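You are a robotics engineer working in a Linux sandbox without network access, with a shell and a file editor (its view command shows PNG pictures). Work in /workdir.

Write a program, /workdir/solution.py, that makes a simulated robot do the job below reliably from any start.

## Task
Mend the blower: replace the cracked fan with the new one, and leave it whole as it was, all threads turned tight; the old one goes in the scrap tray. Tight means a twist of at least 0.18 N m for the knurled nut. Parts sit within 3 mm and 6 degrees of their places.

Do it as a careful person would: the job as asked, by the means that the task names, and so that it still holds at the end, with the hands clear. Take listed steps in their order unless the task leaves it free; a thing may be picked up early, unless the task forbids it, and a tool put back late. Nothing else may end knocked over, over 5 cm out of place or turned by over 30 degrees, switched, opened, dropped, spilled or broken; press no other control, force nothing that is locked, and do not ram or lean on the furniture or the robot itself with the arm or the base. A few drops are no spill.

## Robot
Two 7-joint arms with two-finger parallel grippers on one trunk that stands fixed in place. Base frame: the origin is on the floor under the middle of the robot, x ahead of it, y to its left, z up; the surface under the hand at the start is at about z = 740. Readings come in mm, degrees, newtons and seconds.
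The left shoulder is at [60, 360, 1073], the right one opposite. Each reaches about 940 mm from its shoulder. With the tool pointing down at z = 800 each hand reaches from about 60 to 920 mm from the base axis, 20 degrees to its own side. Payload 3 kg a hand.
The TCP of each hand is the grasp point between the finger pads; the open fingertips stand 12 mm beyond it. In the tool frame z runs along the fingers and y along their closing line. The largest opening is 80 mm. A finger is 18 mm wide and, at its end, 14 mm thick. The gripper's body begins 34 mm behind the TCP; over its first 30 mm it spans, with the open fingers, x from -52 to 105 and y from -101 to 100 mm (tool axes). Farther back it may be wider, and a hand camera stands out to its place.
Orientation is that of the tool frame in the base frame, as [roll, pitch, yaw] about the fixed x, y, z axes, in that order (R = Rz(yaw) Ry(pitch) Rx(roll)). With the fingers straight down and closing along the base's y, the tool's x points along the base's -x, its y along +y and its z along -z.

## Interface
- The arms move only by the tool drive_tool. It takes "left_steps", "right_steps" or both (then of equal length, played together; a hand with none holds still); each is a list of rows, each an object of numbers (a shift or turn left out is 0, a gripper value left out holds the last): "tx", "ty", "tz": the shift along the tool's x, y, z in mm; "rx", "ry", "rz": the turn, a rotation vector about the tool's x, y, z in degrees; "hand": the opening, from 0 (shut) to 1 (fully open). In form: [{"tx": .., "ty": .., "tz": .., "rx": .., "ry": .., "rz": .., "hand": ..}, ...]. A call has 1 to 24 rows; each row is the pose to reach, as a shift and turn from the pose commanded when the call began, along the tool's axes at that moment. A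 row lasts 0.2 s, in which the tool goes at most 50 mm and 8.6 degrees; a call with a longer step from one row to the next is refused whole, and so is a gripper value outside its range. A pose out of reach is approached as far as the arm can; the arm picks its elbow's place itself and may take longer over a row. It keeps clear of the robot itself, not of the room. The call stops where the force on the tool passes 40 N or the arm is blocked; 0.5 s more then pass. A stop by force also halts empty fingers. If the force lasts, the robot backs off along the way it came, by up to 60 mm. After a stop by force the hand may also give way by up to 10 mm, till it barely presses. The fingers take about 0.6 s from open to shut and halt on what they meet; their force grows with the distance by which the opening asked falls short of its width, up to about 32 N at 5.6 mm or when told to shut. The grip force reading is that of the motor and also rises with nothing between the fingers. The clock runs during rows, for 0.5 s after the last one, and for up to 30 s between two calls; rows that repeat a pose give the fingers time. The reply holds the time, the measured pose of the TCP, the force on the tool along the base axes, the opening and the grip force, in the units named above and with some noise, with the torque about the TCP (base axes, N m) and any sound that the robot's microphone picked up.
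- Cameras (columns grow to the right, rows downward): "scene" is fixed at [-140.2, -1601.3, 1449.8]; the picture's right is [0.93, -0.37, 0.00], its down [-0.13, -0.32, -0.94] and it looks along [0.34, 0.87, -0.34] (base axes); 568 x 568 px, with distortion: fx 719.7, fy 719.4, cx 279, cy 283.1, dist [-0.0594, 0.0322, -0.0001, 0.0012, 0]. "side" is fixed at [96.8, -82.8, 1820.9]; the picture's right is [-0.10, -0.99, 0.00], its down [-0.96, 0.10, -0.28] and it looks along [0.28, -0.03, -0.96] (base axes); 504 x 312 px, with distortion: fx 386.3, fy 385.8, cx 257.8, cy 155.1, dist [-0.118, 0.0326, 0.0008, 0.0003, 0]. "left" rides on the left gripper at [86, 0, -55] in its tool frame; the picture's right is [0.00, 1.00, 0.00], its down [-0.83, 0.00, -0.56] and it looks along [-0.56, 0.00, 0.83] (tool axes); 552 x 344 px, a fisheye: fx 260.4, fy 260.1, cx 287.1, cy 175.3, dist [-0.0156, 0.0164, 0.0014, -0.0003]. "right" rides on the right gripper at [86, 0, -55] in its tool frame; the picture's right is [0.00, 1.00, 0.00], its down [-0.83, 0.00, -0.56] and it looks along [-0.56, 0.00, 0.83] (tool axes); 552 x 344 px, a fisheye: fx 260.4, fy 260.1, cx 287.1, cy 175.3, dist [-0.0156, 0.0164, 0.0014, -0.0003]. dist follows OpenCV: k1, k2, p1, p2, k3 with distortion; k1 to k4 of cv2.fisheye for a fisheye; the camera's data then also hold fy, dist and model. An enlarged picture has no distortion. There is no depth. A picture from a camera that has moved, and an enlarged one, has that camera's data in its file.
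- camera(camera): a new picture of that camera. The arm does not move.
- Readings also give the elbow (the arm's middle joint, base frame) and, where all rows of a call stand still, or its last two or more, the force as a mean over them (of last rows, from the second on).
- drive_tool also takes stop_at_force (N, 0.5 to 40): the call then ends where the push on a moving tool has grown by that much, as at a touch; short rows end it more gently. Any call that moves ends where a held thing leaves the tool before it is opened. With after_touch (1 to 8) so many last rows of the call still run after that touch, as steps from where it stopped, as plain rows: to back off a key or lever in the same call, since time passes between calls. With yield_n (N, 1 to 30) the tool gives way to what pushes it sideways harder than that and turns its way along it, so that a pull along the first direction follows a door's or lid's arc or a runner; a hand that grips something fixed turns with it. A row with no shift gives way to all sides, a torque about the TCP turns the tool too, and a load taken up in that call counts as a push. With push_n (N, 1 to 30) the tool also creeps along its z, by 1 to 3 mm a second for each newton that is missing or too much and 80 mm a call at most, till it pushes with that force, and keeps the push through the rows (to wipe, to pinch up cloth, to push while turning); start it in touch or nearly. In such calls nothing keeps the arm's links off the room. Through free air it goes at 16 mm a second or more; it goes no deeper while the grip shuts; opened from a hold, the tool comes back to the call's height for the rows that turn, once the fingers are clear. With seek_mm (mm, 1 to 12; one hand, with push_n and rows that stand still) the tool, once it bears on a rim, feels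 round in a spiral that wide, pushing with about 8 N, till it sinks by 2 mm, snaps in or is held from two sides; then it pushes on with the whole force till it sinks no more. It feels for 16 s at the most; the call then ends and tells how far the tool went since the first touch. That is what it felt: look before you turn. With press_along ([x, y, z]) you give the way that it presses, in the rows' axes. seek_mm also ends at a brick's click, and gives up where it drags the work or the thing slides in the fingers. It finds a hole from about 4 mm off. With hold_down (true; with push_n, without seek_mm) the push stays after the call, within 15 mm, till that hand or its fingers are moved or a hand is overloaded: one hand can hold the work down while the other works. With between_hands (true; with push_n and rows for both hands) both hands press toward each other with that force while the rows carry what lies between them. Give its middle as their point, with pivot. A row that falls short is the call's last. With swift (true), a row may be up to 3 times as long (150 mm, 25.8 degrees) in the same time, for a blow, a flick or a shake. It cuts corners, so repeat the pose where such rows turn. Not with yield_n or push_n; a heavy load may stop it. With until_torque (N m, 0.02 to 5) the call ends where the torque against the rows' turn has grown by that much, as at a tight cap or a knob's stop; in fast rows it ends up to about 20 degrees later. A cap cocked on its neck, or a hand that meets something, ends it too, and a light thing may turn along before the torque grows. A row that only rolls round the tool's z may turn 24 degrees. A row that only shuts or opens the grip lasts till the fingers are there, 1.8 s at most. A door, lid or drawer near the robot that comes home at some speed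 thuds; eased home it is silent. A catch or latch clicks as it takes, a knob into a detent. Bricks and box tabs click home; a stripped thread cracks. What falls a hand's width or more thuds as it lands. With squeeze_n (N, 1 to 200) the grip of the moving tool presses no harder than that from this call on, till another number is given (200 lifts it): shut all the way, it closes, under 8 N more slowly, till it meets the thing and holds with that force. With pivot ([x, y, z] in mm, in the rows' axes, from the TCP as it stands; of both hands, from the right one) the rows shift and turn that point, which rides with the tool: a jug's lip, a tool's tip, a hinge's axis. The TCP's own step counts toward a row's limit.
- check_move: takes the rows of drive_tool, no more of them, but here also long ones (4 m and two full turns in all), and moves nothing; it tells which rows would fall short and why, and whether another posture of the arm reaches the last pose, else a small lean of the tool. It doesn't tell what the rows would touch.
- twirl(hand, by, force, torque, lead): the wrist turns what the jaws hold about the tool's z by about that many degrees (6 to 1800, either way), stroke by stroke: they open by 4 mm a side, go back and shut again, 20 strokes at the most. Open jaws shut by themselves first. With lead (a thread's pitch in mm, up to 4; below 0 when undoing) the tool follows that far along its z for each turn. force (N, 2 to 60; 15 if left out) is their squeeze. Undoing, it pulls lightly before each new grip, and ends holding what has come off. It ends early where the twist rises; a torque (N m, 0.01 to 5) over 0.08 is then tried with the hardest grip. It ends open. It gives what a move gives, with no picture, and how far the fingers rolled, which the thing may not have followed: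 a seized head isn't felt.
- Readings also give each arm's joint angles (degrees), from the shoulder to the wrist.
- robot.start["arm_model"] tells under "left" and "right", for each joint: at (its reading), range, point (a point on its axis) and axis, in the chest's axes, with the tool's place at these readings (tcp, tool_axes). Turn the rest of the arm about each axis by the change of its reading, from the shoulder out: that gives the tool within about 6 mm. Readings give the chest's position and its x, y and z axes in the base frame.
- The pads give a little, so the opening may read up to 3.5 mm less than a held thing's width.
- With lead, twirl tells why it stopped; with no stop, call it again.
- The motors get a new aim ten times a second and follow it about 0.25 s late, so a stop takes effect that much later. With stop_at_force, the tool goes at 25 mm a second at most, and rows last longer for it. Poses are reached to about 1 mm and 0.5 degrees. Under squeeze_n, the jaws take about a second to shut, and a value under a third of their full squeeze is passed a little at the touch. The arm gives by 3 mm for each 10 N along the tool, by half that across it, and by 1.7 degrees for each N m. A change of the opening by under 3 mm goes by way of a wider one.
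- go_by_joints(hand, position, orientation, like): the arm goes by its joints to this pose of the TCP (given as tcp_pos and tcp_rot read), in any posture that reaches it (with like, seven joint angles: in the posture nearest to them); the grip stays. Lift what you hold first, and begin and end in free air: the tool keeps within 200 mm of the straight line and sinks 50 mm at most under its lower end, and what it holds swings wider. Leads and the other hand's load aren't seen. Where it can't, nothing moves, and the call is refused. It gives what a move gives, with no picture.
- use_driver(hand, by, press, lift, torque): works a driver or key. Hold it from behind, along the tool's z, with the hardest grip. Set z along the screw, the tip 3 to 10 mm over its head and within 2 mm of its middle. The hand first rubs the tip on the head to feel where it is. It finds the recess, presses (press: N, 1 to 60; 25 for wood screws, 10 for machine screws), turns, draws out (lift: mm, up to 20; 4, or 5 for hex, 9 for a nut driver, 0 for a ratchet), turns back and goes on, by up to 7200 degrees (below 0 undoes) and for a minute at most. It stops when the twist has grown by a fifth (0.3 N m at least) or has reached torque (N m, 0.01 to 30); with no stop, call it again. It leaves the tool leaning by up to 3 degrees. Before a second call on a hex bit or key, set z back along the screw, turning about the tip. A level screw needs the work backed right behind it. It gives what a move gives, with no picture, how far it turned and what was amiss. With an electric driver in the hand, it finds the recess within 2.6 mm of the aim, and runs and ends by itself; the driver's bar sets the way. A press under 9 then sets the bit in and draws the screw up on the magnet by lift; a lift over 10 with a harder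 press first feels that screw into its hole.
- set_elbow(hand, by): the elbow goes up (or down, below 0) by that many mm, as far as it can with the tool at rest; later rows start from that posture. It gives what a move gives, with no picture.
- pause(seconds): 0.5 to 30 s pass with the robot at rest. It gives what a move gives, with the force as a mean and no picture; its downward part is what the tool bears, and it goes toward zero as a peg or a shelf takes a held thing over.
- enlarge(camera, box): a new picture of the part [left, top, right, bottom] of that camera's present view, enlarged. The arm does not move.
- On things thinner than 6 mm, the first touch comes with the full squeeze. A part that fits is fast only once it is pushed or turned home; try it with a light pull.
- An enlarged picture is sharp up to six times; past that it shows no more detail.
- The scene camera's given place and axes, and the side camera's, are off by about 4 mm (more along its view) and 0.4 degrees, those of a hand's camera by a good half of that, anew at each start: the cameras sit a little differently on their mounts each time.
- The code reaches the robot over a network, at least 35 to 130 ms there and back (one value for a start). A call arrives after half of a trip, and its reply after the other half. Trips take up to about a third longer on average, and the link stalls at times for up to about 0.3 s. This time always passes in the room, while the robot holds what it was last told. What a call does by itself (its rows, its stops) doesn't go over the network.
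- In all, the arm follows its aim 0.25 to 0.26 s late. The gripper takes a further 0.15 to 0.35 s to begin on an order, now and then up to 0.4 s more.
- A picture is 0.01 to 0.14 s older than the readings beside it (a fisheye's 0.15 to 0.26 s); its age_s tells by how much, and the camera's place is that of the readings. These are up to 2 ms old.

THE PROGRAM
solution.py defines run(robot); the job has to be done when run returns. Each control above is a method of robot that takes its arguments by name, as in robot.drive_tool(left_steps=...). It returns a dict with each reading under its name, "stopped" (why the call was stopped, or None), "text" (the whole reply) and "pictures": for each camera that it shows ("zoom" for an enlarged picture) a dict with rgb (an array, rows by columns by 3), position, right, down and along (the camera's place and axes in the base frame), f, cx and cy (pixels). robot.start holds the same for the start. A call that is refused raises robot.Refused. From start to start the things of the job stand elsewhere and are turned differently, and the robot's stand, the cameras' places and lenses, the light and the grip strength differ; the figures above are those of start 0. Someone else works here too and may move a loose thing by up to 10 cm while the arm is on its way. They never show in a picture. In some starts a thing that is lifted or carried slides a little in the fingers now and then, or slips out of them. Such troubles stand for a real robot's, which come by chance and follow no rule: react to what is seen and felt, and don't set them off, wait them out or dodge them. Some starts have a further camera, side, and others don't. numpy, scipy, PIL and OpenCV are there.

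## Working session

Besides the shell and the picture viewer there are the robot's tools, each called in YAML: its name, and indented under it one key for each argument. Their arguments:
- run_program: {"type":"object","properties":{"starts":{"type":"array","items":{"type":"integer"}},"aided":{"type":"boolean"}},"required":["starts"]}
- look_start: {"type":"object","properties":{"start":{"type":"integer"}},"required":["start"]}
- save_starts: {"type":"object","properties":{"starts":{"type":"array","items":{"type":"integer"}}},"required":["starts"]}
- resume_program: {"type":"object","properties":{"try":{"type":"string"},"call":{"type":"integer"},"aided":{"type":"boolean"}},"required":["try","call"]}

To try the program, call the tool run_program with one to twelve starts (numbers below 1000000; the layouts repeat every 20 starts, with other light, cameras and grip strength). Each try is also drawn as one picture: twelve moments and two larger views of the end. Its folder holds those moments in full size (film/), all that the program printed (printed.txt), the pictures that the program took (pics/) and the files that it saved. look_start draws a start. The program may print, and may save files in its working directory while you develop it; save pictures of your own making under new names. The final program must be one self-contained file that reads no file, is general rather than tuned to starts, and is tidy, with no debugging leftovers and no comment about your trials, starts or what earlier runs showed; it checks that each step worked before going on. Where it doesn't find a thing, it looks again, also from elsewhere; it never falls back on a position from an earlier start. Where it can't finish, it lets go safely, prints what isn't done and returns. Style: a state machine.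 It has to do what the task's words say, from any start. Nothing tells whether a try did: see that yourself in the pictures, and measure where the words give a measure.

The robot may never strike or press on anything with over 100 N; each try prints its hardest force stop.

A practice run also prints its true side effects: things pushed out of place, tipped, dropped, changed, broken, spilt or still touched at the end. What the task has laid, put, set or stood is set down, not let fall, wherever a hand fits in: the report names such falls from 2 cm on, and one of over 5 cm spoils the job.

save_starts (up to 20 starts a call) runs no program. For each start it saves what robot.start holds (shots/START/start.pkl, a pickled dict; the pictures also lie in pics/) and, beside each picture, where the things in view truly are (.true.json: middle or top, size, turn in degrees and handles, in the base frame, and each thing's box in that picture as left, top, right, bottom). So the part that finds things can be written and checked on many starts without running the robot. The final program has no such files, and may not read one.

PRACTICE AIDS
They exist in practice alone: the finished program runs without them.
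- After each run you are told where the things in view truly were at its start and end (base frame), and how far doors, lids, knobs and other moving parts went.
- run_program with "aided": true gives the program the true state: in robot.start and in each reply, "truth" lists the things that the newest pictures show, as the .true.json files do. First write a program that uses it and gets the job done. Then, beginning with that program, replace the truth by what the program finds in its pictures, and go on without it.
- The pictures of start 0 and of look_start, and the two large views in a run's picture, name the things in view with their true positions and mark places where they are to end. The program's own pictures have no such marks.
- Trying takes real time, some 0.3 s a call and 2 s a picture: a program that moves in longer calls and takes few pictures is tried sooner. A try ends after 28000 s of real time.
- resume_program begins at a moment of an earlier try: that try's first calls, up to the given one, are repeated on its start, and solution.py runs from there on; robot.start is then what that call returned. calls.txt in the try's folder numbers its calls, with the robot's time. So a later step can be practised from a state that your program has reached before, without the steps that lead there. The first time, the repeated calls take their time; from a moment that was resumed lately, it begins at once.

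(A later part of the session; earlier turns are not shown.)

```bash
cd /workdir; cat src/a_head.py src/c_arm.py
```

```text
"""Mend the blower: exchange its cracked fan for the new one.

The left hand takes the guard and the new fan, the right hand the nut and the
cracked fan; a nut that has to be turned over changes hands. Everything is
found with the hand cameras. Lengths are in mm, angles in degrees, places in
the base frame.
"""
import math
from collections import Counter, namedtuple
from functools import partial

import cv2
import numpy as np
from scipy import ndimage, optimize, signal
from scipy.spatial.transform import Rotation

UP = np.array([0.0, 0.0, 1.0])
BENCH_Z = 740.0
BASE_Z = BENCH_Z + 6.0
BASE_SIDE = 200.0
RIM_Z = BENCH_Z + 112.0
TRAY_FLOOR_Z = BENCH_Z + 4.0
TRAY_RIM_Z = BENCH_Z + 30.0
TRAY_SIDE = 220.0
SPOKES = 12
OVER_ALL_Z = BENCH_Z + 325.0

# A round part is placed by the middle of its top face.
#   circles: its edges as (radius, height over the top), the plainest first
#   seat:    height of its top on the blower
#   grip:    height of the TCP over its top when it is held
#   width:   diameter where it is held
Shape = namedtuple('Shape', 'name circles radius height seat grip width')

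HOUSING = Shape('housing', ((91.6, 0), (87.8, 0)), 100.0, 112.0, RIM_Z, None, None)
GUARD = Shape('guard', (*((radius, -16.6) for radius in (96.5, 87.15, 73.25, 70.75, 56.25, 53.75, 39.25, 36.75)),
                        (18.9, 0)), 97.0, 29.0, RIM_Z + 20.0, -1.2, 42.0)
NUT = Shape('nut', ((14.4, 0), (5.25, 0), (4.25, -1.0)), 15.0, 14.0, RIM_Z - 6.0, 0.7, 29.0)
NEW_FAN = Shape('new fan', ((20.5, 0), (5.5, 0), (4.2, -1.3)), 82.0, 36.0, RIM_Z - 20.0, 0.0, 41.0)
OLD_FAN = NEW_FAN._replace(name='cracked fan')

Pose = namedtuple('Pose', 'top axis support')


class Trouble(Exception):
    """A step has not worked."""


def turned(axis, angle):
    return Rotation.from_euler(axis, angle, degrees=True).as_matrix()


def heading(angle):
    """The level direction at this angle from the base's x."""
    return turned('z', angle)[:, 0]


def wrapped(angle, period=360.0):
    return (angle + period / 2) % period - period / 2


def at_height(point, z):
    return np.array([point[0], point[1], z], float)


def apart(a, b):
    """Level distance between two points."""
    return math.hypot(a[0] - b[0], a[1] - b[1])


def angle_between(a, b):
    return math.degrees(math.acos(min(1.0, float(np.dot(a, b)))))


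def likeliest(poses):
    return max(poses, key=lambda pose: pose.support)


def frame_about(axis):
    """The least turn that takes the vertical to this axis."""
    hinge = np.cross(UP, axis)
    return Rotation.from_rotvec(hinge / np.sinc(math.acos(min(1.0, axis[2])) / math.pi)).as_matrix()


def axes_about(axis, step, rings):
    """Directions a step apart, on so many rings about an axis."""
    axes = []
    for tilt in range(0, step * rings + 1, step):
        count = max(1, round(360 * math.sin(math.radians(tilt)) / step))
        axes += [frame_about(axis) @ turned('yz', (tilt, 360 * k / count)) @ UP for k in range(count)]
    return axes


# ---------------------------------------------------------------- arms

class Part:
    """A part, the arm that handles it, its top and axis as last seen, and its turn (while held, against the hand)."""

    def __init__(self, shape, arm):
        self.shape, self.arm, self.top, self.axis, self.turn = shape, arm, None, UP, 0.0

    def place(self, top, axis=UP):
        self.top, self.axis = np.array(top, float), axis

    @property
    def tilt(self):
        return angle_between(self.axis, UP)

    @property
    def depth(self):
        """How far it reaches under its top, at the most."""
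        return self.shape.height + self.shape.radius * math.sin(math.radians(self.tilt))

    @property
    def lies_flat(self):
        """On the bench or in the tray."""
        return self.tilt < 4 and self.top[2] < TRAY_FLOOR_Z + self.shape.height + 5


class Link:
    """The robot and its newest readings."""

    def __init__(self, robot):
        self.robot, self.readings = robot, robot.start

    def act(self, control, **arguments):
        try:
            self.readings = getattr(self.robot, control)(**arguments)
        except self.robot.Refused as refusal:
            raise Trouble(f'{control} was refused: {refusal}') from refusal
        return self.readings


def tool_axes(yaw, pitch):
    """The tool pointing down, turned by yaw and leaning about its closing line by pitch."""
    return turned('z', yaw) @ np.diag([-1.0, 1.0, -1.0]) @ turned('y', pitch)


class Arm:
    """One arm with its gripper and camera. Yaw counts on past a half turn, as the wrist does."""

    REACH = (305.0, 740.0)

    def __init__(self, link, side):
        self.link, self.side = link, side
        self.sign = 1 if side == 'left' else -1
        self.shoulder = np.array([60.0, 360.0 * self.sign, 1073.0])
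        self.rest = np.array([430.0, 500.0 * self.sign, OVER_ALL_Z])
        self.meeting_place = np.array([430.0, 150.0 * self.sign, OVER_ALL_Z])
        self.mount, self.calibrated = np.zeros(6), False
        self.full_view = None
        self.held, self.hold = None, np.zeros(3)

    def reading(self, name):
        return self.link.readings[f'{self.side}_{name}']

    @property
    def tcp(self):
        return np.array(self.reading('tcp_pos'), float)

    @property
    def axes(self):
        return turned('xyz', self.reading('tcp_rot'))

    @property
    def opening(self):
        return self.reading('gripper_width')

    @property
    def pitch(self):
        return math.degrees(math.atan2(self.axes[2, 0], -self.axes[2, 2]))

    @property
    def yaw(self):
        roughly = self.bearing(self.tcp) + self.sign * self.reading('joint angles')[6]
        return roughly + wrapped(math.degrees(math.atan2(-self.axes[0, 1], self.axes[1, 1])) - roughly)

    @property
    def held_top(self):
        return self.tcp + self.axes @ self.hold

    def within_reach(self, place):
        """The place itself, or the nearest one at its height that the hand gets to with ease."""
        way = (place - self.shoulder) * (1, 1, 0)
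        length = np.linalg.norm(way)
        return place + way * (np.clip(length, *self.REACH) / length - 1)

    def is_cramped(self, place):
        """Whether a place is so near the shoulder that the arm can hardly fold far enough."""
        return apart(place, self.shoulder) < self.REACH[0] - 8

    def bearing(self, place):
        return math.degrees(math.atan2(place[1] - self.shoulder[1], place[0] - self.shoulder[0]))

    def yaw_range(self, place):
        """The yaws that the wrist takes with ease at a place."""
        middle = self.bearing(place) - 45.0 * self.sign
        return middle - 145.0, middle + 145.0

    def drive(self, rows, **options):
        """Play rows; tells whether they ran to their end."""
        start = self.tcp
        reply = self.link.act('drive_tool', **{f'{self.side}_steps': rows}, **options)
        if self.held and self.opening < self.held.shape.width - 12:
            part = self.forget_hold()
            part.place(self.tcp + (start - self.tcp) * 80 / max(apart(start, self.tcp), 160))
            raise Trouble(f'the {part.shape.name} has left the fingers')
        return not reply['stopped']

    def follow(self, poses, opening=None, **options):
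        """Pass through (place, axes) poses, a row each."""
        place, axes = self.tcp, self.axes
        for first in range(0, len(poses), 24):
            rows = []
            for target, target_axes in poses[first:first + 24]:
                shift = axes.T @ (target - place)
                turn = Rotation.from_matrix(axes.T @ target_axes).as_rotvec(degrees=True)
                rows.append(dict(zip(('tx', 'ty', 'tz', 'rx', 'ry', 'rz'), map(float, (*shift, *turn)))))
            if opening is not None:
                rows[0]['hand'] = opening / 80.0
            if not self.drive(rows, **options):
                return False
            place, axes = target, target_axes
        return True

    def raise_elbow(self):
        """Bring the elbow back over the arm if it has wandered aside, where it costs the hand its reach."""
        aside = (self.reading('elbow') - self.shoulder) @ heading(self.bearing(self.tcp) + 90)
        if abs(aside) > 70:
            self.link.act('set_elbow', hand=self.side, by=150.0)

    def move(self, to, yaw=None, pitch=0.0, pace=30.0, opening=None):
        """Go to a pose through free air, starting and ending softly: straight, or round the shoulder."""
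        halfway = (self.tcp + to) / 2
        if apart(self.tcp, to) > 250 and self.is_cramped(halfway):
            self.move(self.within_reach(halfway), pitch=self.pitch, pace=pace)
        if np.linalg.norm(to - self.tcp) > 40:
            self.raise_elbow()
        start, first_yaw, first_pitch = self.tcp, self.yaw, self.pitch
        yaw = first_yaw if yaw is None else yaw
        count = math.ceil(max(np.linalg.norm(to - start) / pace,
                              math.hypot(yaw - first_yaw, pitch - first_pitch) / 5.5, 0.1))
        shares = [t * t * (3 - 2 * t) for t in np.arange(1, count + 1) / count]
        poses = [(start + share * (to - start), tool_axes(first_yaw + share * (yaw - first_yaw),
                                                          first_pitch + share * (pitch - first_pitch)))
                 for share in shares]
        if not self.follow(poses + poses[-1:] * (1 < count < 24), opening):
            raise Trouble(f"the {self.side} hand was stopped: {self.link.readings['stopped']}")
        if np.linalg.norm(self.tcp - to) > 12 or abs(self.yaw - yaw) > 6:
            raise Trouble(f'the {self.side} hand fell short of its aim')

    def rise(self, z, pace=30.0):
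        """Go up to a height, slanting into easy reach."""
        if self.tcp[2] < z - 3:
            if self.is_cramped(self.tcp):
                self.move(self.within_reach(at_height(self.tcp, min(z, self.tcp[2] + 45))), pace=pace)
            self.move(self.within_reach(at_height(self.tcp, z)), pace=pace)

    def settle(self, to, yaw=None, pitch=0.0, within=0.7):
        """Move, then correct what is left over."""
        yaw = self.yaw if yaw is None else yaw
        for _ in range(5):
            if np.linalg.norm(self.tcp - to) < within and math.hypot(self.yaw - yaw, self.pitch - pitch) < 1.0:
                break
            self.move(to, yaw, pitch, pace=15.0)

    def feel(self, shift, force, pace=2.5):
        """Shift slowly; tells whether that force was met on the way."""
        count = math.ceil(np.linalg.norm(shift) / pace + 1e-6)
        poses = [(self.tcp + shift * k / count, self.axes) for k in range(1, count + 1)]
        return not self.follow(poses, stop_at_force=force)

    def roll(self, yaw, rise=0.0, pace=23.0, **options):
        """Turn about the tool's own axis; tells whether it went all the way."""
        by = self.yaw - yaw
        count = min(24, max(1, math.ceil(abs(by) / pace)))
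        return self.drive([{'rz': by * k / count, 'tz': -rise * k / count} for k in range(1, count + 1)], **options)

    def swing(self, yaw, pace):
        """Make the most of a long turn on the spot, where the wrist alone can."""
        yaw = float(np.clip(yaw, *self.yaw_range(self.tcp)))
        if abs(yaw - self.yaw) > 40 and abs(self.pitch) < 2:
            self.roll(yaw, pace=pace)

    def lean(self, axes, rise=0.0):
        """Turn the tool the shortest way to these axes, in free air."""
        by = Rotation.from_matrix(axes @ self.axes.T).as_rotvec(degrees=True)
        count = math.ceil(max(np.linalg.norm(by) / 4, abs(rise) / 25, 0.1))
        poses = [(self.tcp + rise * share * UP, Rotation.from_rotvec(by * share, degrees=True).as_matrix() @ self.axes)
                 for share in np.arange(1, count + 1) / count]
        if not self.follow(poses):
            raise Trouble(f"the {self.side} hand was stopped: {self.link.readings['stopped']}")

    def bank(self, angle):
        """Turn on the spot about the base's x, till the tool leans by this angle toward the other arm."""
        by = -self.sign * angle - math.degrees(math.atan2(self.axes[1, 2], -self.axes[2, 2]))
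        self.lean(turned('x', by) @ self.axes)

    def unwind(self):
        """Bring an arm that has twisted toward its limits to rest: lean out and up, then go by the joints."""
        if max(abs(self.reading('joint angles')[joint]) for joint in (2, 4)) > 100:
            upright, hinge = tool_axes(self.yaw, 0.0), np.cross(heading(self.bearing(self.tcp)), UP)
            outward = Rotation.from_rotvec(45 * hinge, degrees=True).as_matrix()
            self.lean(outward @ upright, OVER_ALL_Z + 60 - self.tcp[2])
            try:
                self.link.act('go_by_joints', hand=self.side, position=self.rest.tolist(),
                              orientation=[180.0, 0.0, 180.0], like=[0.0, -15.0, 0.0, 130.0, 0.0, 60.0, 0.0])
            except Trouble:
                self.lean(upright)

    def grip(self, part):
        if not self.drive([{'hand': 0.0}]):
            self.drive([{'hand': 0.0}])
        if abs(self.opening - part.shape.width) > 3.5:
            width = self.opening
            self.release(part.shape.width + 18)
            raise Trouble(f'the fingers shut to {width:.0f} mm, which is not the {part.shape.name}')
        self.held, self.hold = part, np.array([0.0, 0.0, part.shape.grip])
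        part.turn -= self.yaw

    def forget_hold(self):
        part, self.held = self.held, None
        part.turn += self.yaw
        return part

    def release(self, opening):
        if self.held:
            self.forget_hold()
        self.drive([{'hand': opening / 80.0}])

    def look(self):
        picture = self.link.robot.camera(camera=self.side)['pictures'][self.side]
        self.full_view = View(picture, self.tcp, self.axes, self.opening, self.mount)
        return self.full_view

    def look_closely(self, middle, radius):
        """An enlarged view of a level disc."""
        known = self.full_view
        pixels = known.project(known.tcp + (outline(middle, radius) - self.tcp) @ self.axes @ known.tool.T)
        centre, half = (pixels.min(0) + pixels.max(0)) / 2, max(np.ptp(pixels, axis=0).max() / 2, 45)
        size = np.array(known.image.shape[1::-1])
        low, high = np.clip(centre - half, 0, size - 40), np.clip(centre + half, 40, size)
        picture = self.link.robot.enlarge(camera=self.side, box=[int(v) for v in (*low, *high)])['pictures']['zoom']
        return View(picture, self.tcp, self.axes, self.opening, self.mount)


# ---------------------------------------------------------------- bench

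class BenchMap:
    """Free bench and tall things on it, from views taken high above."""

    CELL = 5.0

    def __init__(self, views, blower, fan, tray, tray_turn):
        x, y = np.meshgrid(np.arange(100, 1050, self.CELL), np.arange(-850, 850, self.CELL), indexing='ij')
        self.points = np.stack([x, y, np.full_like(x, BENCH_Z)], -1)
        tints = [view.tints(self.points) for view in views]
        green = ndimage.binary_opening(np.any([tint['green'] for tint in tints], 0), iterations=2)
        patches, _ = ndimage.label(green)
        free = patches == 1 + np.argmax(np.bincount(patches.ravel())[1:])
        free |= ndimage.binary_closing(free)
        bench = cv2.fillConvexPoly(np.zeros(free.shape, np.uint8), cv2.convexHull(np.argwhere(free)[:, ::-1]), 1) > 0
        tall = bench & ~free & ~ndimage.binary_dilation(np.any([tint['red'] for tint in tints], 0), iterations=2)
        tall &= (self.distance(blower) > 150) & (self.distance(fan) > 100)
        self.from_tray_wall = np.abs(outside_square(x - tray[0], y - tray[1], TRAY_SIDE, tray_turn))
        self.room = self.CELL * ndimage.distance_transform_edt(free)
        self.headroom = self.CELL * ndimage.distance_transform_edt(~ndimage.binary_opening(tall, iterations=4))
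        self.may_hold_parts = ndimage.binary_dilation(bench & (self.headroom > 20), iterations=8)

    def distance(self, place):
        return np.linalg.norm(self.points[..., :2] - place[:2], axis=-1)

    def read(self, field, places):
        cells = np.rint((places[..., :2] - self.points[0, 0, :2]) / self.CELL).astype(int)
        return field[tuple(np.moveaxis(np.clip(cells, 0, np.array(field.shape) - 1), -1, 0))]

    def way_width(self, start, end):
        """How near a straight way comes to anything tall but the blower."""
        return self.read(self.headroom, np.linspace(start, end, 25)).min(0)

    def best_stance(self, arm, place, blower, axis=UP, pitches=(0,)):
        """The yaw and pitch at which a hand at this place is clear of things, and lies best along an axis."""
        corners = np.array([(x, y, -34.0) for x in np.linspace(-55, 130, 9) for y in np.linspace(-101, 101, 9)])

        def clearance(stance):
            body = place + corners @ tool_axes(*stance).T
            beside, over = np.linalg.norm((body - blower)[:, :2], axis=1) - HOUSING.radius, body[:, 2] - RIM_Z
            return min(self.read(self.headroom, body).min(), np.maximum(beside, 8 * over).min(),
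                       8 * (body[:, 2].min() - TRAY_FLOOR_Z - NEW_FAN.height), 25.0)

        def merit(stance):
            axes = tool_axes(*stance)
            finger_room = self.read(self.from_tray_wall, place + np.outer((-38, -22, 22, 38), axes[:, 1])).min()
            return (10 * clearance(stance) + 25 * min(finger_room, 14) * (place[2] < TRAY_RIM_Z - 5)
                    - np.abs(axis @ axes) @ (250, 500, 0) - 0.2 * abs(stance[0]))

        low, high = arm.yaw_range(place)
        best = max(((yaw, pitch) for yaw in range(-270, 271, 15) if low <= yaw <= high for pitch in pitches), key=merit)
        if clearance(best) < -8:
            raise Trouble('there is no room for the hand')
        return best

    def free_spot(self, arm, radius, blower, avoid):
        """A place near the blower where this arm can lay down a thing, and pick it up again."""
        from_blower, from_shoulder = self.distance(blower), self.distance(arm.shoulder)
        margins = [3 * (self.room - radius - 40), self.headroom - 170, 2 * (from_blower - 250),
                   self.way_width(np.broadcast_to(blower, self.points.shape), self.points) - 150,
                   5 * (arm.REACH[1] - from_shoulder), 10 * (from_shoulder - arm.REACH[0] - 25),
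                   0.4 * (from_shoulder - arm.REACH[0] - 80), 2 * (self.points[..., 0] - 280),
                   arm.sign * (self.points[..., 1] - blower[1]) - 60]
        margins += [self.distance(middle) - radius - keep for middle, keep in avoid]
        merit = 8 * sum(np.minimum(margin, 0) for margin in margins) - from_blower
        index = np.unravel_index(np.argmax(merit), merit.shape)
        if self.room[index] < radius + 5:
            raise Trouble('there is no free place on the bench')
        return self.points[index]
```

```bash
cd /workdir; cat src/b_vision.py
```

```text
# ---------------------------------------------------------------- pictures

class View:
    """A picture of a hand camera, with the tool's pose and opening at that time.

    `mount` corrects the camera's given place: a shift and a turn in tool axes.
    """

    def __init__(self, picture, tcp, tool, opening, mount):
        self.picture, self.tcp, self.tool, self.opening, self.mount = picture, tcp, tool, opening, mount
        self.image = np.array(picture['rgb'], np.float32, order='C')

    def project(self, points, mount=None):
        mount = self.mount if mount is None else mount
        lens = self.picture
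        axes = np.array([lens['right'], lens['down'], lens['along']]).T
        axes = Rotation.from_rotvec(self.tool @ mount[3:], degrees=True).as_matrix() @ axes
        x, y, z = np.moveaxis((points - lens['position'] - self.tool @ mount[:3]) @ axes, -1, 0)
        if lens.get('model') == 'fisheye':
            off_axis = np.hypot(x, y) + 1e-9
            angle = np.arctan2(off_axis, z)
            scale = angle * np.polyval([*lens['dist'][::-1], 1.0], angle ** 2) / off_axis
        else:
            scale = 1.0 / np.maximum(z, 1e-3)
        return np.stack([lens['cx'] + lens['f'] * scale * x,
                         lens['cy'] + lens.get('fy', lens['f']) * scale * y], -1)

    def sample(self, points):
        """Colours at a 2-d array of points, and which of them the picture shows."""
        pixels = self.project(points).astype(np.float32)
        colours = cv2.remap(self.image, pixels[..., 0], pixels[..., 1], cv2.INTER_LINEAR)
        rows, columns = self.image.shape[:2]
        inside = ((pixels > 1) & (pixels < (columns - 2, rows - 2))).all(-1)
        return colours, inside

    def blot(self, middle, radius):
        """Black out a level disc."""
        cv2.fillConvexPoly(self.image, np.rint(self.project(outline(middle, radius))).astype(np.int32), (0, 0, 0))

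    def clear_of_hand(self, points):
        """Which points neither the fingers nor the gripper's body hide."""
        eye = (np.array(self.picture['position']) - self.tcp) @ self.tool
        ray = (points - self.picture['position']) @ self.tool
        crossing = eye + ray * ((12.0 - eye[0]) / np.minimum(ray[..., :1], -1e-6))
        beside, behind = np.abs(crossing[..., 1]), crossing[..., 2]
        return (behind > 18) | ((beside < self.opening / 2 - 8) & (behind > -22))

    def shades(self, points):
        """The logarithms of the colours at points, and which of them are in plain view."""
        colours, inside = self.sample(points)
        return np.log(colours + 2), inside & self.clear_of_hand(points) & (colours.max(-1) > 12)

    def bench_shade(self):
        """Whatever the camera's colour cast, the bench is the least red of the bright things that lie before it."""
        shades, seen = self.shades(plane(np.array([520.0, np.clip(self.tcp[1], -400, 400), BENCH_Z]), 300.0, 8.0))
        shades = shades[seen & (shades.max(-1) > math.log(42))]
        if len(shades) < 100:
            raise Trouble('the bench is not in view')
        warm = shades[:, 0] - shades[:, 1]
        return np.median(shades[warm < np.percentile(warm, 15) + 0.08], 0)

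    def tints(self, points):
        """Masks of the colours in the job, judged against the bench's green."""
        shades, seen = self.shades(points)
        red, green, blue = np.moveaxis(shades - self.bench_shade(), -1, 0)
        warm, cool = red - green, blue - green
        masks = {'green': (np.abs(warm) < 0.16) & (np.abs(cool) < 0.13),
                 'white': (warm > 0.18) & (warm < 0.55) & (cool > -0.05) & (green > 0.15),
                 'tan': (warm > 0.25) & (warm < 0.65) & (cool < -0.08) & (cool > -0.5),
                 'brass': (warm > 0.25) & (cool < -0.3),
                 'red': (warm > 0.7) & (cool > -0.25)}
        return {'seen': seen, **{name: mask & seen for name, mask in masks.items()}}


def square(half, cell):
    """x and y of the cells of a square about the origin."""
    steps = np.arange(-math.ceil(half / cell), math.ceil(half / cell) + 1) * cell
    return np.meshgrid(steps, steps, indexing='ij')


def outline(middle, radius):
    """Points round a level disc."""
    return middle + radius * np.array([heading(angle) for angle in range(0, 360, 15)])


def plane(origin, half, cell, axis=UP):
    """Points of a square about origin, at right angles to axis."""
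    x, y = square(half, cell)
    frame = frame_about(axis)
    return origin + x[..., None] * frame[:, 0] + y[..., None] * frame[:, 1]


def outside_square(x, y, side, turn):
    """How far points lie outside a turned square about the origin."""
    spun = (x + 1j * y) * np.exp(-1j * math.radians(turn))
    return np.maximum(np.abs(spun.real), np.abs(spun.imag)) - side / 2


def correlate(field, kernel):
    return signal.fftconvolve(field, kernel[::-1, ::-1], 'same')


def peak(scores, points, origin, reach):
    """The best score within reach of origin, and its index."""
    scores = np.where(np.linalg.norm(points - origin, axis=-1) <= reach, scores, -np.inf)
    index = np.unravel_index(np.argmax(scores), scores.shape)
    return float(scores[index]), index


def edge_field(view, points):
    """The edges on a square of points, each as its direction doubled."""
    colours, inside = view.sample(points)
    shades = cv2.GaussianBlur(np.log(colours + 15), (0, 0), 0.7)
    slope = np.gradient(shades, axis=0) + 1j * np.gradient(shades, axis=1)
    edges = (slope ** 2).sum(-1) / ((np.abs(slope) ** 2).sum(-1) + 0.03 ** 2)
    return edges * ndimage.binary_erosion(inside, iterations=3)


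def vote_circles(views, shape, top, axis, reach, cell):
    """Where, within reach of top and in its plane, edges run as the shape's circles do."""
    level = shape.circles[0][1]
    radii = [radius for radius, height in shape.circles if height == level]
    origin = top + level * axis
    points = plane(origin, reach + max(radii) + 4 * cell, cell, axis)
    edges = sum(edge_field(view, points) for view in views) / len(views)
    x, y = square(max(radii) + 3 * cell, cell)
    rings = sum(np.exp(-((np.hypot(x, y) - radius) / cell) ** 2) / math.sqrt(radius) for radius in radii)
    votes = correlate(edges, rings / rings.sum() * np.exp(-2j * np.arctan2(y, x))).real
    score, index = peak(votes, points, origin, reach)
    return Pose(points[index] - level * axis, axis, score)


def find_askew(views, shape, middle, reach, others):
    """A part that may lie at any height and tilt; others are the tops of parts not to be taken for it.

    Each view makes its own guesses, and all views together choose among them.
    """
    cell = 3.6 if shape.circles[0][0] > 50 else 1.8

    def votes(voters, top, axes, rises, within, grain):
        return [vote_circles(voters, shape, top + rise * axis, axis, within, grain) for rise in rises for axis in axes]

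    def refined(voters, pose, rises, within, tilt_step=6, rings=1):
        return likeliest(votes(voters, pose.top, axes_about(pose.axis, tilt_step, rings), rises, within, cell / 2))

    def first(count, poses):
        return sorted(poses, key=lambda pose: -pose.support)[:count]

    def possible(view, pose):
        pixel = view.project(pose.top)
        return (BENCH_Z + 5 < pose.top[2] < RIM_Z + 60
                and all(np.linalg.norm(view.project(other) - pixel) > 20 for other in others))

    guesses = []
    for view in views:
        rough = votes([view], middle, axes_about(UP, 15, 4), range(-100, 101, 20), reach, cell)
        rough = first(25, [pose for pose in rough if possible(view, pose)])
        guesses += first(5, [refined([view], pose, (-7, 0, 7), 12.0) for pose in rough])
    poses = [refined(views, pose, range(-16, 17, 4), 20.0) for pose in guesses]
    return refined(views, likeliest(poses), (-2, 0, 2), 4.0, 3, 2) if poses else Pose(middle, UP, 0.0)


def circle_points(shape, top, axis):
    """Points all round the shape's circles, and the outward direction at each."""
    frame = frame_about(axis)
    points, outward = [], []
    for radius, height in shape.circles:
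        angles = np.linspace(0, 2 * math.pi, round(16 * math.sqrt(radius)), endpoint=False)
        outward.append(np.outer(np.cos(angles), frame[:, 0]) + np.outer(np.sin(angles), frame[:, 1]))
        points.append(top + height * axis + radius * outward[-1])
    return np.concatenate(points), np.concatenate(outward)


def trace_edges(view, points, outward, window):
    """The edge nearest to each point: its pixel, the mm per pixel across it, and whether there is one."""
    step = window / 10
    offsets = np.arange(-13, 14) * step
    colours, inside = view.sample(points[:, None] + offsets[:, None] * outward[:, None])
    slope = np.linalg.norm(ndimage.gaussian_filter1d(colours, 1.5, axis=1, order=1), axis=-1)
    crest = (slope >= np.roll(slope, 1, 1)) & (slope > np.roll(slope, -1, 1)) & (np.abs(offsets) <= window)
    merit = crest * slope * np.exp(-(offsets / window) ** 2)
    best = np.clip(merit.argmax(1), 1, len(offsets) - 2)
    before, height, after = (slope[np.arange(len(points)), best + k] for k in (-1, 0, 1))
    between = np.clip(0.5 * (after - before) / np.maximum(2 * height - before - after, 1e-9), -0.5, 0.5)
    edge = points + (offsets[best] + step * between)[:, None] * outward
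    pixels = view.project(edge)
    along = view.project(edge + 0.1 * np.cross(np.cross(outward[0], outward[1]), outward)) - pixels
    across = along[:, ::-1] * (1, -1)
    across /= ((view.project(edge + 0.1 * outward) - pixels) * across).sum(1, keepdims=True) / 0.1
    found = inside.all(1) & crest.any(1) & (height > 0.3) & (height > 1.5 * np.median(slope, 1))
    return pixels, across, found


def fit_circles(views, shape, pose, slack, calibrate=False):
    """Refine a pose on the edges in the views.

    slack is how far it may be off: sideways, in height and in tilt. With
    calibrate the camera's mount is refined too, for which the views must differ.
    """
    sideways, height, tilt = slack
    spread = np.array([sideways, sideways, height, tilt, tilt] + [3.0 * calibrate] * 3 + [0.3 * calibrate] * 3)
    free = spread > 0
    mount, first_mount = views[0].mount, views[0].mount.copy()

    def unpack(values):
        change = np.zeros(11)
        change[free] = values * spread[free]
        axis = Rotation.from_rotvec([*change[3:5], 0], degrees=True).apply(pose.axis)
        return pose.top + change[:3], axis, first_mount + change[5:]

    def misses(values, traces):
        top, axis, trial_mount = unpack(values)
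        points = circle_points(shape, top, axis)[0]
        return np.concatenate([((pixels - view.project(points, trial_mount)) * across).sum(1)[found]
                               for view, (pixels, across, found) in zip(views, traces)])

    def cost(values, traces):
        miss = misses(values, traces) / 0.3
        weight = math.sqrt(60.0 * len(views) / max(len(miss), 1))
        return np.concatenate([weight * np.sign(miss) * np.sqrt(np.log1p(miss ** 2)), values])

    values = np.zeros(free.sum())
    for window in (1.6, 1.1, 0.8):
        top, axis, mount[:] = unpack(values)
        points, outward = circle_points(shape, top, axis)
        traces = [trace_edges(view, points, outward, window) for view in views]
        values = optimize.least_squares(cost, values, args=(traces,), x_scale='jac', ftol=1e-4).x
    top, axis, mount[:] = unpack(values)
    return Pose(top, axis, (np.abs(misses(values, traces)) < 0.35).sum() / (len(points) * len(views)))


def blade_waves(mask, cell):
    """How strongly a mask repeats three times round each cell; the phase gives the blades' turn."""
    x, y = square(75, cell)
    band = (np.hypot(x, y) > 30) & (np.hypot(x, y) < 70)
    return correlate(mask.astype(float), band * np.exp(3j * np.arctan2(y, x)) / band.sum())


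def find_fan(view, tint, top, reach):
    """A three-bladed thing of this tint: its pose, and the turn of its blades."""
    cell = 2.5
    blades = top - 24.0 * UP
    points = plane(blades, reach + 110, cell)
    tints = view.tints(points)
    radius = np.hypot(*square(105, cell))
    hub, around = radius < 18, (radius > 90) & (radius < 105)
    own = tints[tint]
    ground = tints['green'] if tint == 'white' else tints['seen'] & ~own
    contrast = own.astype(float) - ground
    waves = blade_waves(contrast, cell)
    scores = (np.abs(waves) + 0.15 * correlate(contrast, hub / hub.sum())
              - 0.3 * correlate(contrast, around / around.sum()))
    score, index = peak(scores, points, blades, reach)
    return Pose(at_height(points[index], top[2]), UP, score), math.degrees(np.angle(waves[index])) / 3


def find_nut(views, top, reach):
    """A brass patch of the nut's size: its pose, and the level direction in which it is narrowest."""
    cell = 1.5
    middle = top - NUT.height / 2 * UP
    points = plane(middle, reach + 35, cell)
    brass = np.mean([view.tints(points)['brass'] for view in views], 0)
    x, y = square(32, cell)
    radius = np.hypot(x, y)
    inner, outer = radius < 15, (radius > 24) & (radius < 32)
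    score, index = peak(correlate(brass, inner / inner.sum() - outer / outer.sum()), points, middle, reach)
    stretch = correlate(brass, (radius < 24) * (x + 1j * y) ** 2)[index]
    return Pose(at_height(points[index], top[2]), UP, score), heading(np.angle(-stretch, deg=True) / 2)


def find_loose_nut(views, near, reach):
    """The place, at any height, where the views agree best on a brass patch, taken for a nut on its edge."""
    patches = [find_nut(views, at_height(near, z), reach) for z in np.arange(BENCH_Z + 20, RIM_Z + 15, 10)]
    pose, axis = max(patches, key=lambda patch: patch[0].support)
    return pose._replace(axis=axis)


def find_base(view, middle):
    """The turn of the blower's square base."""
    cell = 1.5
    edges = edge_field(view, plane(at_height(middle, BASE_Z), 0.7 * BASE_SIDE, cell))
    x, y = square(0.7 * BASE_SIDE, cell)

    def votes(turn):
        spun = (x + 1j * y) * np.exp(-1j * math.radians(turn))
        across, along = np.abs(spun.real) - BASE_SIDE / 2, np.abs(spun.imag) - BASE_SIDE / 2
        sides = ((np.abs(across) < 2) & (along < 0)).astype(float) - ((np.abs(along) < 2) & (across < 0))
        return (sides * edges * np.exp(-2j * math.radians(turn))).sum().real

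    return max(range(90), key=votes)


def find_spokes(view, top):
    """The turn of the guard's spokes, from the edges that circles between its rings cross."""
    angles = np.radians(np.arange(0, 360, 0.5))
    ring = np.stack([np.cos(angles), np.sin(angles), 0 * angles], -1)
    radii = np.array([44, 47, 50, 60, 63, 66, 77, 80, 83])
    colours, inside = view.sample(top + GUARD.circles[0][1] * UP + radii[:, None, None] * ring)
    slope = np.linalg.norm(ndimage.gaussian_filter1d(np.log(colours + 15), 1.0, 1, order=1, mode='wrap'), axis=-1)
    edges = (inside * slope / (slope + 0.03)).sum(0)
    return np.angle(edges @ np.exp(1j * SPOKES * angles), deg=True) / SPOKES


def find_tray(view, near, reach):
    """The red square of the scrap tray: the middle of its rim, and its turn."""
    cell = 3.0
    near = at_height(near, TRAY_RIM_Z)
    points = plane(near, reach + TRAY_SIDE, cell)
    tints = view.tints(points)
    contrast = tints['red'].astype(float) - tints['green']
    x, y = square(0.8 * TRAY_SIDE, cell)
    best = (-np.inf, None, None)
    for turn in range(0, 90, 5):
        out = outside_square(x, y, TRAY_SIDE, turn)
        kernel = (out < 0).astype(float) - ((out >= 0) & (out < 15))
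        score, index = peak(correlate(contrast, kernel / np.abs(kernel).sum()), points, near, reach)
        if score > best[0]:
            best = (score, points[index], turn)
    return Pose(best[1], UP, best[0]), best[2]
```

```bash
cd /workdir; sed -n 1,380p src/d_job.py
```

```text
# ---------------------------------------------------------------- the job

THREAD_PITCH = 1.25
WALL_RADIUS = 89.7
SHAFT_TIP_Z = RIM_Z - 9.0
TIGHTENING_TORQUE = 0.27
OVER_BLOWER_Z = RIM_Z + 60.0
LOOKOUT_Z = BENCH_Z + 245.0
LEAST_SUPPORT = 0.45
UNDER_RING_Z = BENCH_Z + 50.0


def measure(view, shape, near, reach, rises=(0.0,), slack=(3.0, 1.0, 0.0)):
    """The pose of a part that stands about upright near a place, or by one of these rises over it."""
    cell = 0.8 if shape.circles[0][0] > 50 else 0.4
    votes = [vote_circles([view], shape, near + rise * UP, UP, reach, cell) for rise in rises]
    top, axis, _ = fit_circles([view], shape, likeliest(votes), slack)
    return Pose(top, axis, vote_circles([view], shape, top, axis, cell, cell).support)


def find(view, shape, near, reach):
    """Roughly where a part stands upright, at the height of near and within reach of it; or None."""
    if shape is NUT:
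        pose, least = find_nut([view], near, reach)[0], 0.5
    elif shape in (NEW_FAN, OLD_FAN):
        pose, least = find_fan(view, 'white' if shape is NEW_FAN else 'tan', near, reach)[0], 0.55
    else:
        pose, least = vote_circles([view], shape, near, UP, reach, 2.0), 0.3
    return pose if pose.support >= least else None


Step = namedtuple('Step', 'aim part again')


class Job:
    """The state machine. Each state is a method that returns the next state."""

    STEPS = {
        'survey': Step('find the blower, the new fan and the tray', None, 'survey'),
        'pull_guard': Step('take the guard off', 'guard', 'pull_guard'),
        'park_guard': Step('lay the guard aside', 'guard', 'pull_guard'),
        'undo_nut': Step('undo the nut', 'nut', 'undo_nut'),
        'park_nut': Step('lay the nut aside', 'nut', 'undo_nut'),
        'pull_old_fan': Step('take the cracked fan out', 'old_fan', 'pull_old_fan'),
        'scrap_old_fan': Step('lay the cracked fan in the scrap tray', 'old_fan', 'pull_old_fan'),
        'pick_new_fan': Step('pick up the new fan', 'new_fan', 'pick_new_fan'),
        'bring_new_fan': Step('bring the new fan to the shaft', 'new_fan', 'pick_new_fan'),
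        'seat_new_fan': Step('slide the new fan home', 'new_fan', 'pick_new_fan'),
        'pick_nut': Step('pick up the nut', 'nut', 'pick_nut'),
        'bring_nut': Step('bring the nut to the shaft', 'nut', 'pick_nut'),
        'start_nut': Step('start the nut on its thread', 'nut', 'pick_nut'),
        'run_nut_down': Step('run the nut down', 'nut', 'pick_nut'),
        'tighten_nut': Step('tighten the nut', 'nut', 'pick_nut'),
        'pick_guard': Step('pick up the guard', 'guard', 'pick_guard'),
        'bring_guard': Step('bring the guard to the housing', 'guard', 'pick_guard'),
        'press_guard': Step('press the guard on', 'guard', 'pick_guard'),
    }
    MOST_RECOVERIES = 20

    def __init__(self, robot):
        self.link = Link(robot)
        self.left, self.right = Arm(self.link, 'left'), Arm(self.link, 'right')
        self.guard, self.new_fan = Part(GUARD, self.left), Part(NEW_FAN, self.left)
        self.housing, self.nut, self.old_fan = (Part(shape, self.right) for shape in (HOUSING, NUT, OLD_FAN))
        self.parts = (self.guard, self.nut, self.old_fan, self.new_fan)
        self.tray = self.bench = self.blade_turn = self.blower_home = None
        self.bad_spots, self.tipped_over, self.vain_reaches = [], [], 0
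        self.hands_face = False
        self.step = self.STEPS['survey']

    def run(self):
        state, recoveries = 'survey', Counter()
        while state != 'done':
            self.step = self.STEPS.get(state, self.step)
            try:
                state = getattr(self, state)()
            except Trouble as trouble:
                print(f'Could not {self.step.aim}: {trouble}.')
                state = 'recover'
            if state in ('recover', 'turn_nut_over'):
                recoveries[self.step.again] += 1
                if recoveries[self.step.again] > self.MOST_RECOVERIES:
                    state = 'give_up'

    # ------------------------------------------------------------ getting about

    def travel(self, arm, to, yaw, pitch=0.0, opening=None):
        """Bring an empty hand to a pose, over whatever stands in between."""
        if apart(arm.tcp, to) < 60 and (abs(yaw - arm.yaw) < 20 or min(arm.tcp[2], to[2]) > RIM_Z):
            height = min(arm.tcp[2], to[2])
        elif self.bench and self.bench.way_width(arm.tcp, to) > 150:
            height = OVER_BLOWER_Z
        else:
            height = OVER_ALL_Z
        arm.rise(height)
        arm.swing(yaw, pace=23.0)
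        if to[2] < height - 5:
            arm.move(arm.within_reach(at_height(to, height)), yaw, pitch)
        beside_tall = self.bench and self.bench.read(self.bench.headroom, to) < 130
        if beside_tall and to[2] < arm.tcp[2] - 50 and arm.feel(to - arm.tcp, 8.0, pace=5.0):
            raise Trouble('the hand met something on its way down')
        arm.move(to, yaw, pitch, opening=opening)

    def stand_aside(self, arm):
        """Take a hand out of the other's way."""
        if np.linalg.norm(arm.tcp - arm.rest) > 30:
            self.travel(arm, arm.rest, 0.0, opening=80.0)

    def other(self, arm):
        return self.right if arm is self.left else self.left

    def part_hands(self):
        """If the hands face each other, draw them back and point them down; the one without the nut stands aside."""
        if self.hands_face:
            for arm in (self.other(self.nut.arm), self.nut.arm):
                arm.feel(arm.meeting_place - arm.tcp, 15.0, pace=5.0)
                arm.bank(0.0)
            self.hands_face = False
            self.stand_aside(self.other(self.nut.arm))

    def hover(self, arm, top, yaw=None, over=55.0):
        """Put the hand where its camera sees all of a part."""
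        self.stand_aside(self.other(arm))
        if yaw is None:
            yaw = 0.0 if top[2] > RIM_Z - 40 else self.easy_yaw(arm, top)
        self.travel(arm, arm.within_reach(top + over * UP + 25.0 * tool_axes(yaw, 0)[:, 0]), yaw, opening=80.0)

    def easy_yaw(self, arm, top):
        return self.bench.best_stance(arm, top, self.housing.top)[0]

    def seat(self, shape):
        """Where the top of a part belongs on the blower."""
        return at_height(self.housing.top, shape.seat)

    def on_blower(self, part):
        """Whether a part is on the blower's axis, if not yet home."""
        return (apart(part.top, self.housing.top) < 4 and part.tilt < 4
                and -3 < part.top[2] - part.shape.seat < 14)

    def riders(self):
        return [part for part in self.parts if self.on_blower(part)]

    def note_blower(self, place, riders):
        """The blower stands at this place, and these parts with it."""
        for part in (self.housing, *riders):
            part.place(at_height(place, part.top[2]))

    # ------------------------------------------------------------ looking

    def close_up(self, arm, shape, top, **options):
        view = arm.look_closely(top + shape.circles[0][1] * UP, shape.circles[0][0] + 14)
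        return measure(view, shape, top, 12.0, **options)

    def spot(self, view, shape, near, reach):
        """As find, but past likenesses that are off the bench or printed on something that stands on it."""
        for _ in range(4):
            pose = find(view, shape, near, reach)
            if not pose or self.bench.read(self.bench.may_hold_parts, pose.top):
                return pose
            view.blot(pose.top, shape.radius + 12)
        return None

    def sight(self, arm, part):
        """Hover over a part that should stand upright, and measure where it is."""
        shape = part.shape
        for _ in range(5):
            self.hover(arm, part.top)
            pose = self.close_up(arm, shape, part.top) if arm.calibrated else None
            measured = pose and pose.support > LEAST_SUPPORT
            if not measured:
                pose = self.spot(arm.look(), shape, part.top, 130.0) or self.search(arm, shape, part.top)
            if not pose:
                break
            shift = apart(pose.top, part.top)
            part.place(at_height(pose.top, part.top[2]))
            if measured and shift < 7:
                return
            if not arm.calibrated and shift < 25:
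                self.calibrate(arm, part)
        raise Trouble(f'the {shape.name} is not to be seen where it was')

    def sight_blower(self, arm):
        """Measure where the housing stands."""
        riders = self.riders()
        self.sight(arm, self.housing)
        self.note_blower(self.housing.top, riders)

    def search(self, arm, shape, near):
        """Look for an upright part from higher up, and from several sides."""
        for ahead, aside, z in ((-30, 0, 0), (-120, 120, 80), (-60, -120, 40)):
            place = np.array([np.clip(near[0] + ahead, 330, 620), near[1] + aside * arm.sign, OVER_ALL_Z + z])
            self.travel(arm, arm.within_reach(place), 0.0, 12.0, opening=80.0)
            pose = self.spot(arm.look(), shape, near, 450.0)
            if pose:
                return pose
        return None

    def calibrate(self, arm, part):
        """Find how the camera sits on its mount, from views of a large round part from three sides."""
        shape = part.shape
        views, poses = [], []
        for yaw, over in ((-180.0 * arm.sign, 55.0), (-90.0 * arm.sign, 120.0), (0.0, 55.0)):
            self.hover(arm, part.top, yaw, over)
            views.append(arm.look_closely(part.top + shape.circles[0][1] * UP, shape.circles[0][0] + 14))
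            poses.append(measure(views[-1], shape, part.top, 15.0, range(-8, 9, 2), slack=(3.0, 3.0, 0.0)))
        top = at_height((poses[0].top + poses[2].top) / 2, part.top[2])
        arm.mount[:3] = views[2].tool.T @ (top - poses[2].top)
        pose = fit_circles(views, shape, Pose(top, UP, 0), (2.0, 0.0, 0.0), calibrate=True)
        if pose.support < 0.35:
            arm.mount[:] = 0
            raise Trouble(f'the views of the {shape.name} do not agree')
        part.place(pose.top)
        arm.calibrated = True

    def look_about(self, arm, part, near):
        """Look from up to three sides for a part that lies near a place, in whatever way; its likeliest pose.

        It stands upright if two views, taking it so, put it at the same place.
        """
        shape, views, close_views, upright = part.shape, [], [], []
        for yaw in (0.0, -90.0 * arm.sign, -180.0 * arm.sign):
            self.hover(arm, at_height(near, LOOKOUT_Z), yaw, over=0.0)
            views.append(arm.look())
            for z in [shape.seat] * (apart(near, self.housing.top) < 200) + [BENCH_Z + shape.height]:
                rough = find(views[-1], shape, at_height(near, z), 150.0)
                pose = rough and self.close_up(arm, shape, rough.top, rises=range(-4, 15, 2), slack=(3.0, 3.0, 3.0))
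                if pose and pose.support > 0.62:
                    if any(np.linalg.norm((pose.top - top) * (1, 1, 0.5)) < 2.5 for top in upright):
                        return pose
                    upright.append(pose.top)
            close_views.append(arm.look_closely(at_height(near, RIM_Z - 50), 150.0))
        others = [other.top for other in self.parts if other is not part and not self.on_blower(other)]
        if shape is not NUT:
            return find_askew(close_views, shape, at_height(near, RIM_Z - 30), 120.0, others)
        patch = find_loose_nut(views, near, 150.0)
        on_hub = patch.top[2] > RIM_Z - 25 and apart(patch.top, self.housing.top) < 25
        return find_askew(close_views, shape, patch.top, 20.0, others) if on_hub else patch

    def track_down(self, arm, part):
        """Find a part that has fallen or been moved. A nut that shows nowhere may be hidden in the blower."""
        shape = part.shape
        arm.rise(LOOKOUT_Z)
        pose = self.look_about(arm, part, part.top)
        if pose.support < 0.42:
            rough = self.search(arm, shape, at_height(part.top, BENCH_Z + shape.height))
            if rough:
                pose = likeliest([pose, self.look_about(arm, part, rough.top)])
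        if pose.support >= 0.42:
            part.place(pose.top, pose.axis)
        elif shape is NUT:
            glimpsed = pose.support > 0.05 and apart(pose.top, self.housing.top) < BASE_SIDE
            part.place(pose.top if glimpsed else at_height(self.housing.top, BASE_Z), heading(0))
        else:
            raise Trouble(f'the {shape.name} is nowhere to be seen')

    def check_home(self, arm, part, within):
        """Look whether a part that has just been let go sits in its place on the blower."""
        shape = part.shape
        self.hover(arm, at_height(self.housing.top, max(shape.seat, RIM_Z)))
        if shape is not GUARD:
            self.sight_blower(arm)
        pose = self.close_up(arm, shape, self.seat(shape), rises=range(-2, 9, 2), slack=(3.0, 3.0, 3.0))
        if pose.support < LEAST_SUPPORT:
            raise Trouble(f'the {shape.name} is not to be seen on the blower')
        part.place(pose.top, pose.axis)
        if not self.on_blower(part) or part.top[2] > shape.seat + within or part.tilt > 2:
            raise Trouble(f'the {shape.name} is not home')

    # ------------------------------------------------------------ handling

    def take(self, arm, part, yaw=None, pitch=0.0, standoff=18.0):
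        """Come down on a part that has just been sighted, and grip it."""
        yaw = arm.yaw if yaw is None else yaw
        place, back = part.top + part.shape.grip * UP, -tool_axes(yaw, pitch)[:, 2]
        self.travel(arm, place + standoff * back, yaw, pitch, opening=part.shape.width + 18)
        if not arm.feel(place - arm.tcp, 6.0, pace=4.0):
            arm.settle(place, yaw, pitch)
        elif (arm.tcp - place) @ back > 4:
            raise Trouble(f'the fingers met something over the {part.shape.name}')
        arm.grip(part)

    def leave(self, arm):
        """Let go of the held part and rise from it."""
        arm.release(arm.held.shape.width + 18)
        arm.move(arm.tcp + 30 * UP, pace=15.0)

    def carry(self, arm, to, yaw):
        """Take the held part to over a place, just clear of the blower."""
        part = arm.held
        height = RIM_Z + 10 + part.shape.radius / 10 + part.depth
        if apart(arm.tcp, self.housing.top) > 200:
            arm.rise(height, pace=20.0)
        elif arm.tcp[2] < height - 3 and arm.feel((height - arm.tcp[2]) * UP, 10.0 if part.tilt < 4 else 5.0, pace=5.0):
            raise Trouble(f'the {part.shape.name} sticks')
        arm.swing(yaw, pace=15.0)
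        arm.move(at_height(to, height), yaw, pace=25.0)

    def set_down(self, arm, place):
        """Lower the held part until the bench or the tray takes it at this place."""
        part = arm.held
        top = place + part.shape.height * UP
        arm.move(place + (part.depth + 20) * UP, pace=20.0)
        if not arm.feel((top[2] - 10 - arm.tcp[2]) * UP, 3.0, pace=2.0):
            raise Trouble(f'nothing took the weight of the {part.shape.name}')
        part.place(top)
        self.leave(arm)

    def park(self, arm):
        """Lay the held part on a free piece of bench."""
        shape = arm.held.shape
        others = [(part.top, part.shape.radius + 60) for part in self.parts if part is not arm.held and part.lies_flat]
        spot = self.bench.free_spot(arm, max(shape.radius, 30.0), self.housing.top, others + self.bad_spots)
        try:
            self.carry(arm, spot, self.easy_yaw(arm, spot + shape.height * UP))
            self.set_down(arm, spot)
        except Trouble:
            if arm.held:
                self.bad_spots.append((spot, 40.0))
            raise

    def line_up(self, arm, yaw, foot_z, most_tilt):
        """Bring the held part onto the blower's axis, its foot at this height."""
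        part, shape = arm.held, arm.held.shape
        self.carry(arm, self.housing.top, yaw)
        pose = self.close_up(arm, shape, arm.tcp - shape.grip * UP, rises=range(-8, 5, 2), slack=(3.0, 3.0, 5.0))
        if pose.support < 0.38 or angle_between(pose.axis, -arm.axes[:, 2]) > most_tilt:
            raise Trouble(f'the {shape.name} has shifted in the fingers')
        arm.hold = (pose.top - arm.tcp) @ arm.axes
        pitch = -math.degrees(math.asin(-(pose.axis @ arm.axes)[0]))
        top = at_height(self.housing.top, foot_z + shape.height)
        aim = top - tool_axes(yaw, pitch) @ arm.hold
        arm.move(aim + 10 * UP, yaw, pitch, pace=15.0)
        if arm.feel(aim - arm.tcp, 4.0):
            raise Trouble(f'the {shape.name} met something over the blower')
        arm.settle(aim, yaw, pitch, within=0.6)
        part.place(top)

    def regrip_nut(self, yaw):
        """Take a new hold of the nut on the shaft."""
        arm = self.nut.arm
        arm.release(NUT.width + 12)
        arm.roll(yaw)
        arm.settle(self.nut.top + NUT.grip * UP, yaw, within=0.9)
        arm.grip(self.nut)

    def turn_nut(self, yaw, **options):
        """One stroke along the thread; tells whether it went all the way."""
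        arm, first_yaw = self.nut.arm, self.nut.arm.yaw
        through = arm.roll(yaw, (yaw - first_yaw) / 360 * THREAD_PITCH, **options)
        self.nut.top[2] = max(self.nut.top[2] + (arm.yaw - first_yaw) / 360 * THREAD_PITCH, NUT.seat)
        return through

    @staticmethod
    def is_fast(arm, pull=4.0):
        """A light pull tells whether the blower has hold of the part in the hand."""
        before = arm.tcp
        fast = arm.feel(6 * UP, pull, pace=1.0) and arm.tcp[2] < before[2] + 2.5
        if fast:
            arm.move(before)
        return fast

    def let_go(self, arm):
        """Put down what a hand still holds: aside if it is free, else where it sticks."""
        if arm.held and not arm.feel(6 * UP, 4.0, pace=1.0):
            self.park(arm)
        if arm.held:
            self.leave(arm)

    def lower_away(self, arm):
        """As a last resort, set what a hand still holds on whatever is under it."""
        if arm.held:
            arm.feel((BENCH_Z - arm.tcp[2]) * UP, 3.0)
            self.leave(arm)

    def grip_wall(self, arm, side):
        """Grip the wall of the housing on the side that faces this way."""
        place = self.housing.top + WALL_RADIUS * side - 10 * UP
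        yaw = wrapped(math.degrees(math.atan2(side[1], side[0])) + 90, 180.0)
        self.travel(arm, place + 30 * UP, yaw, opening=30.0)
```

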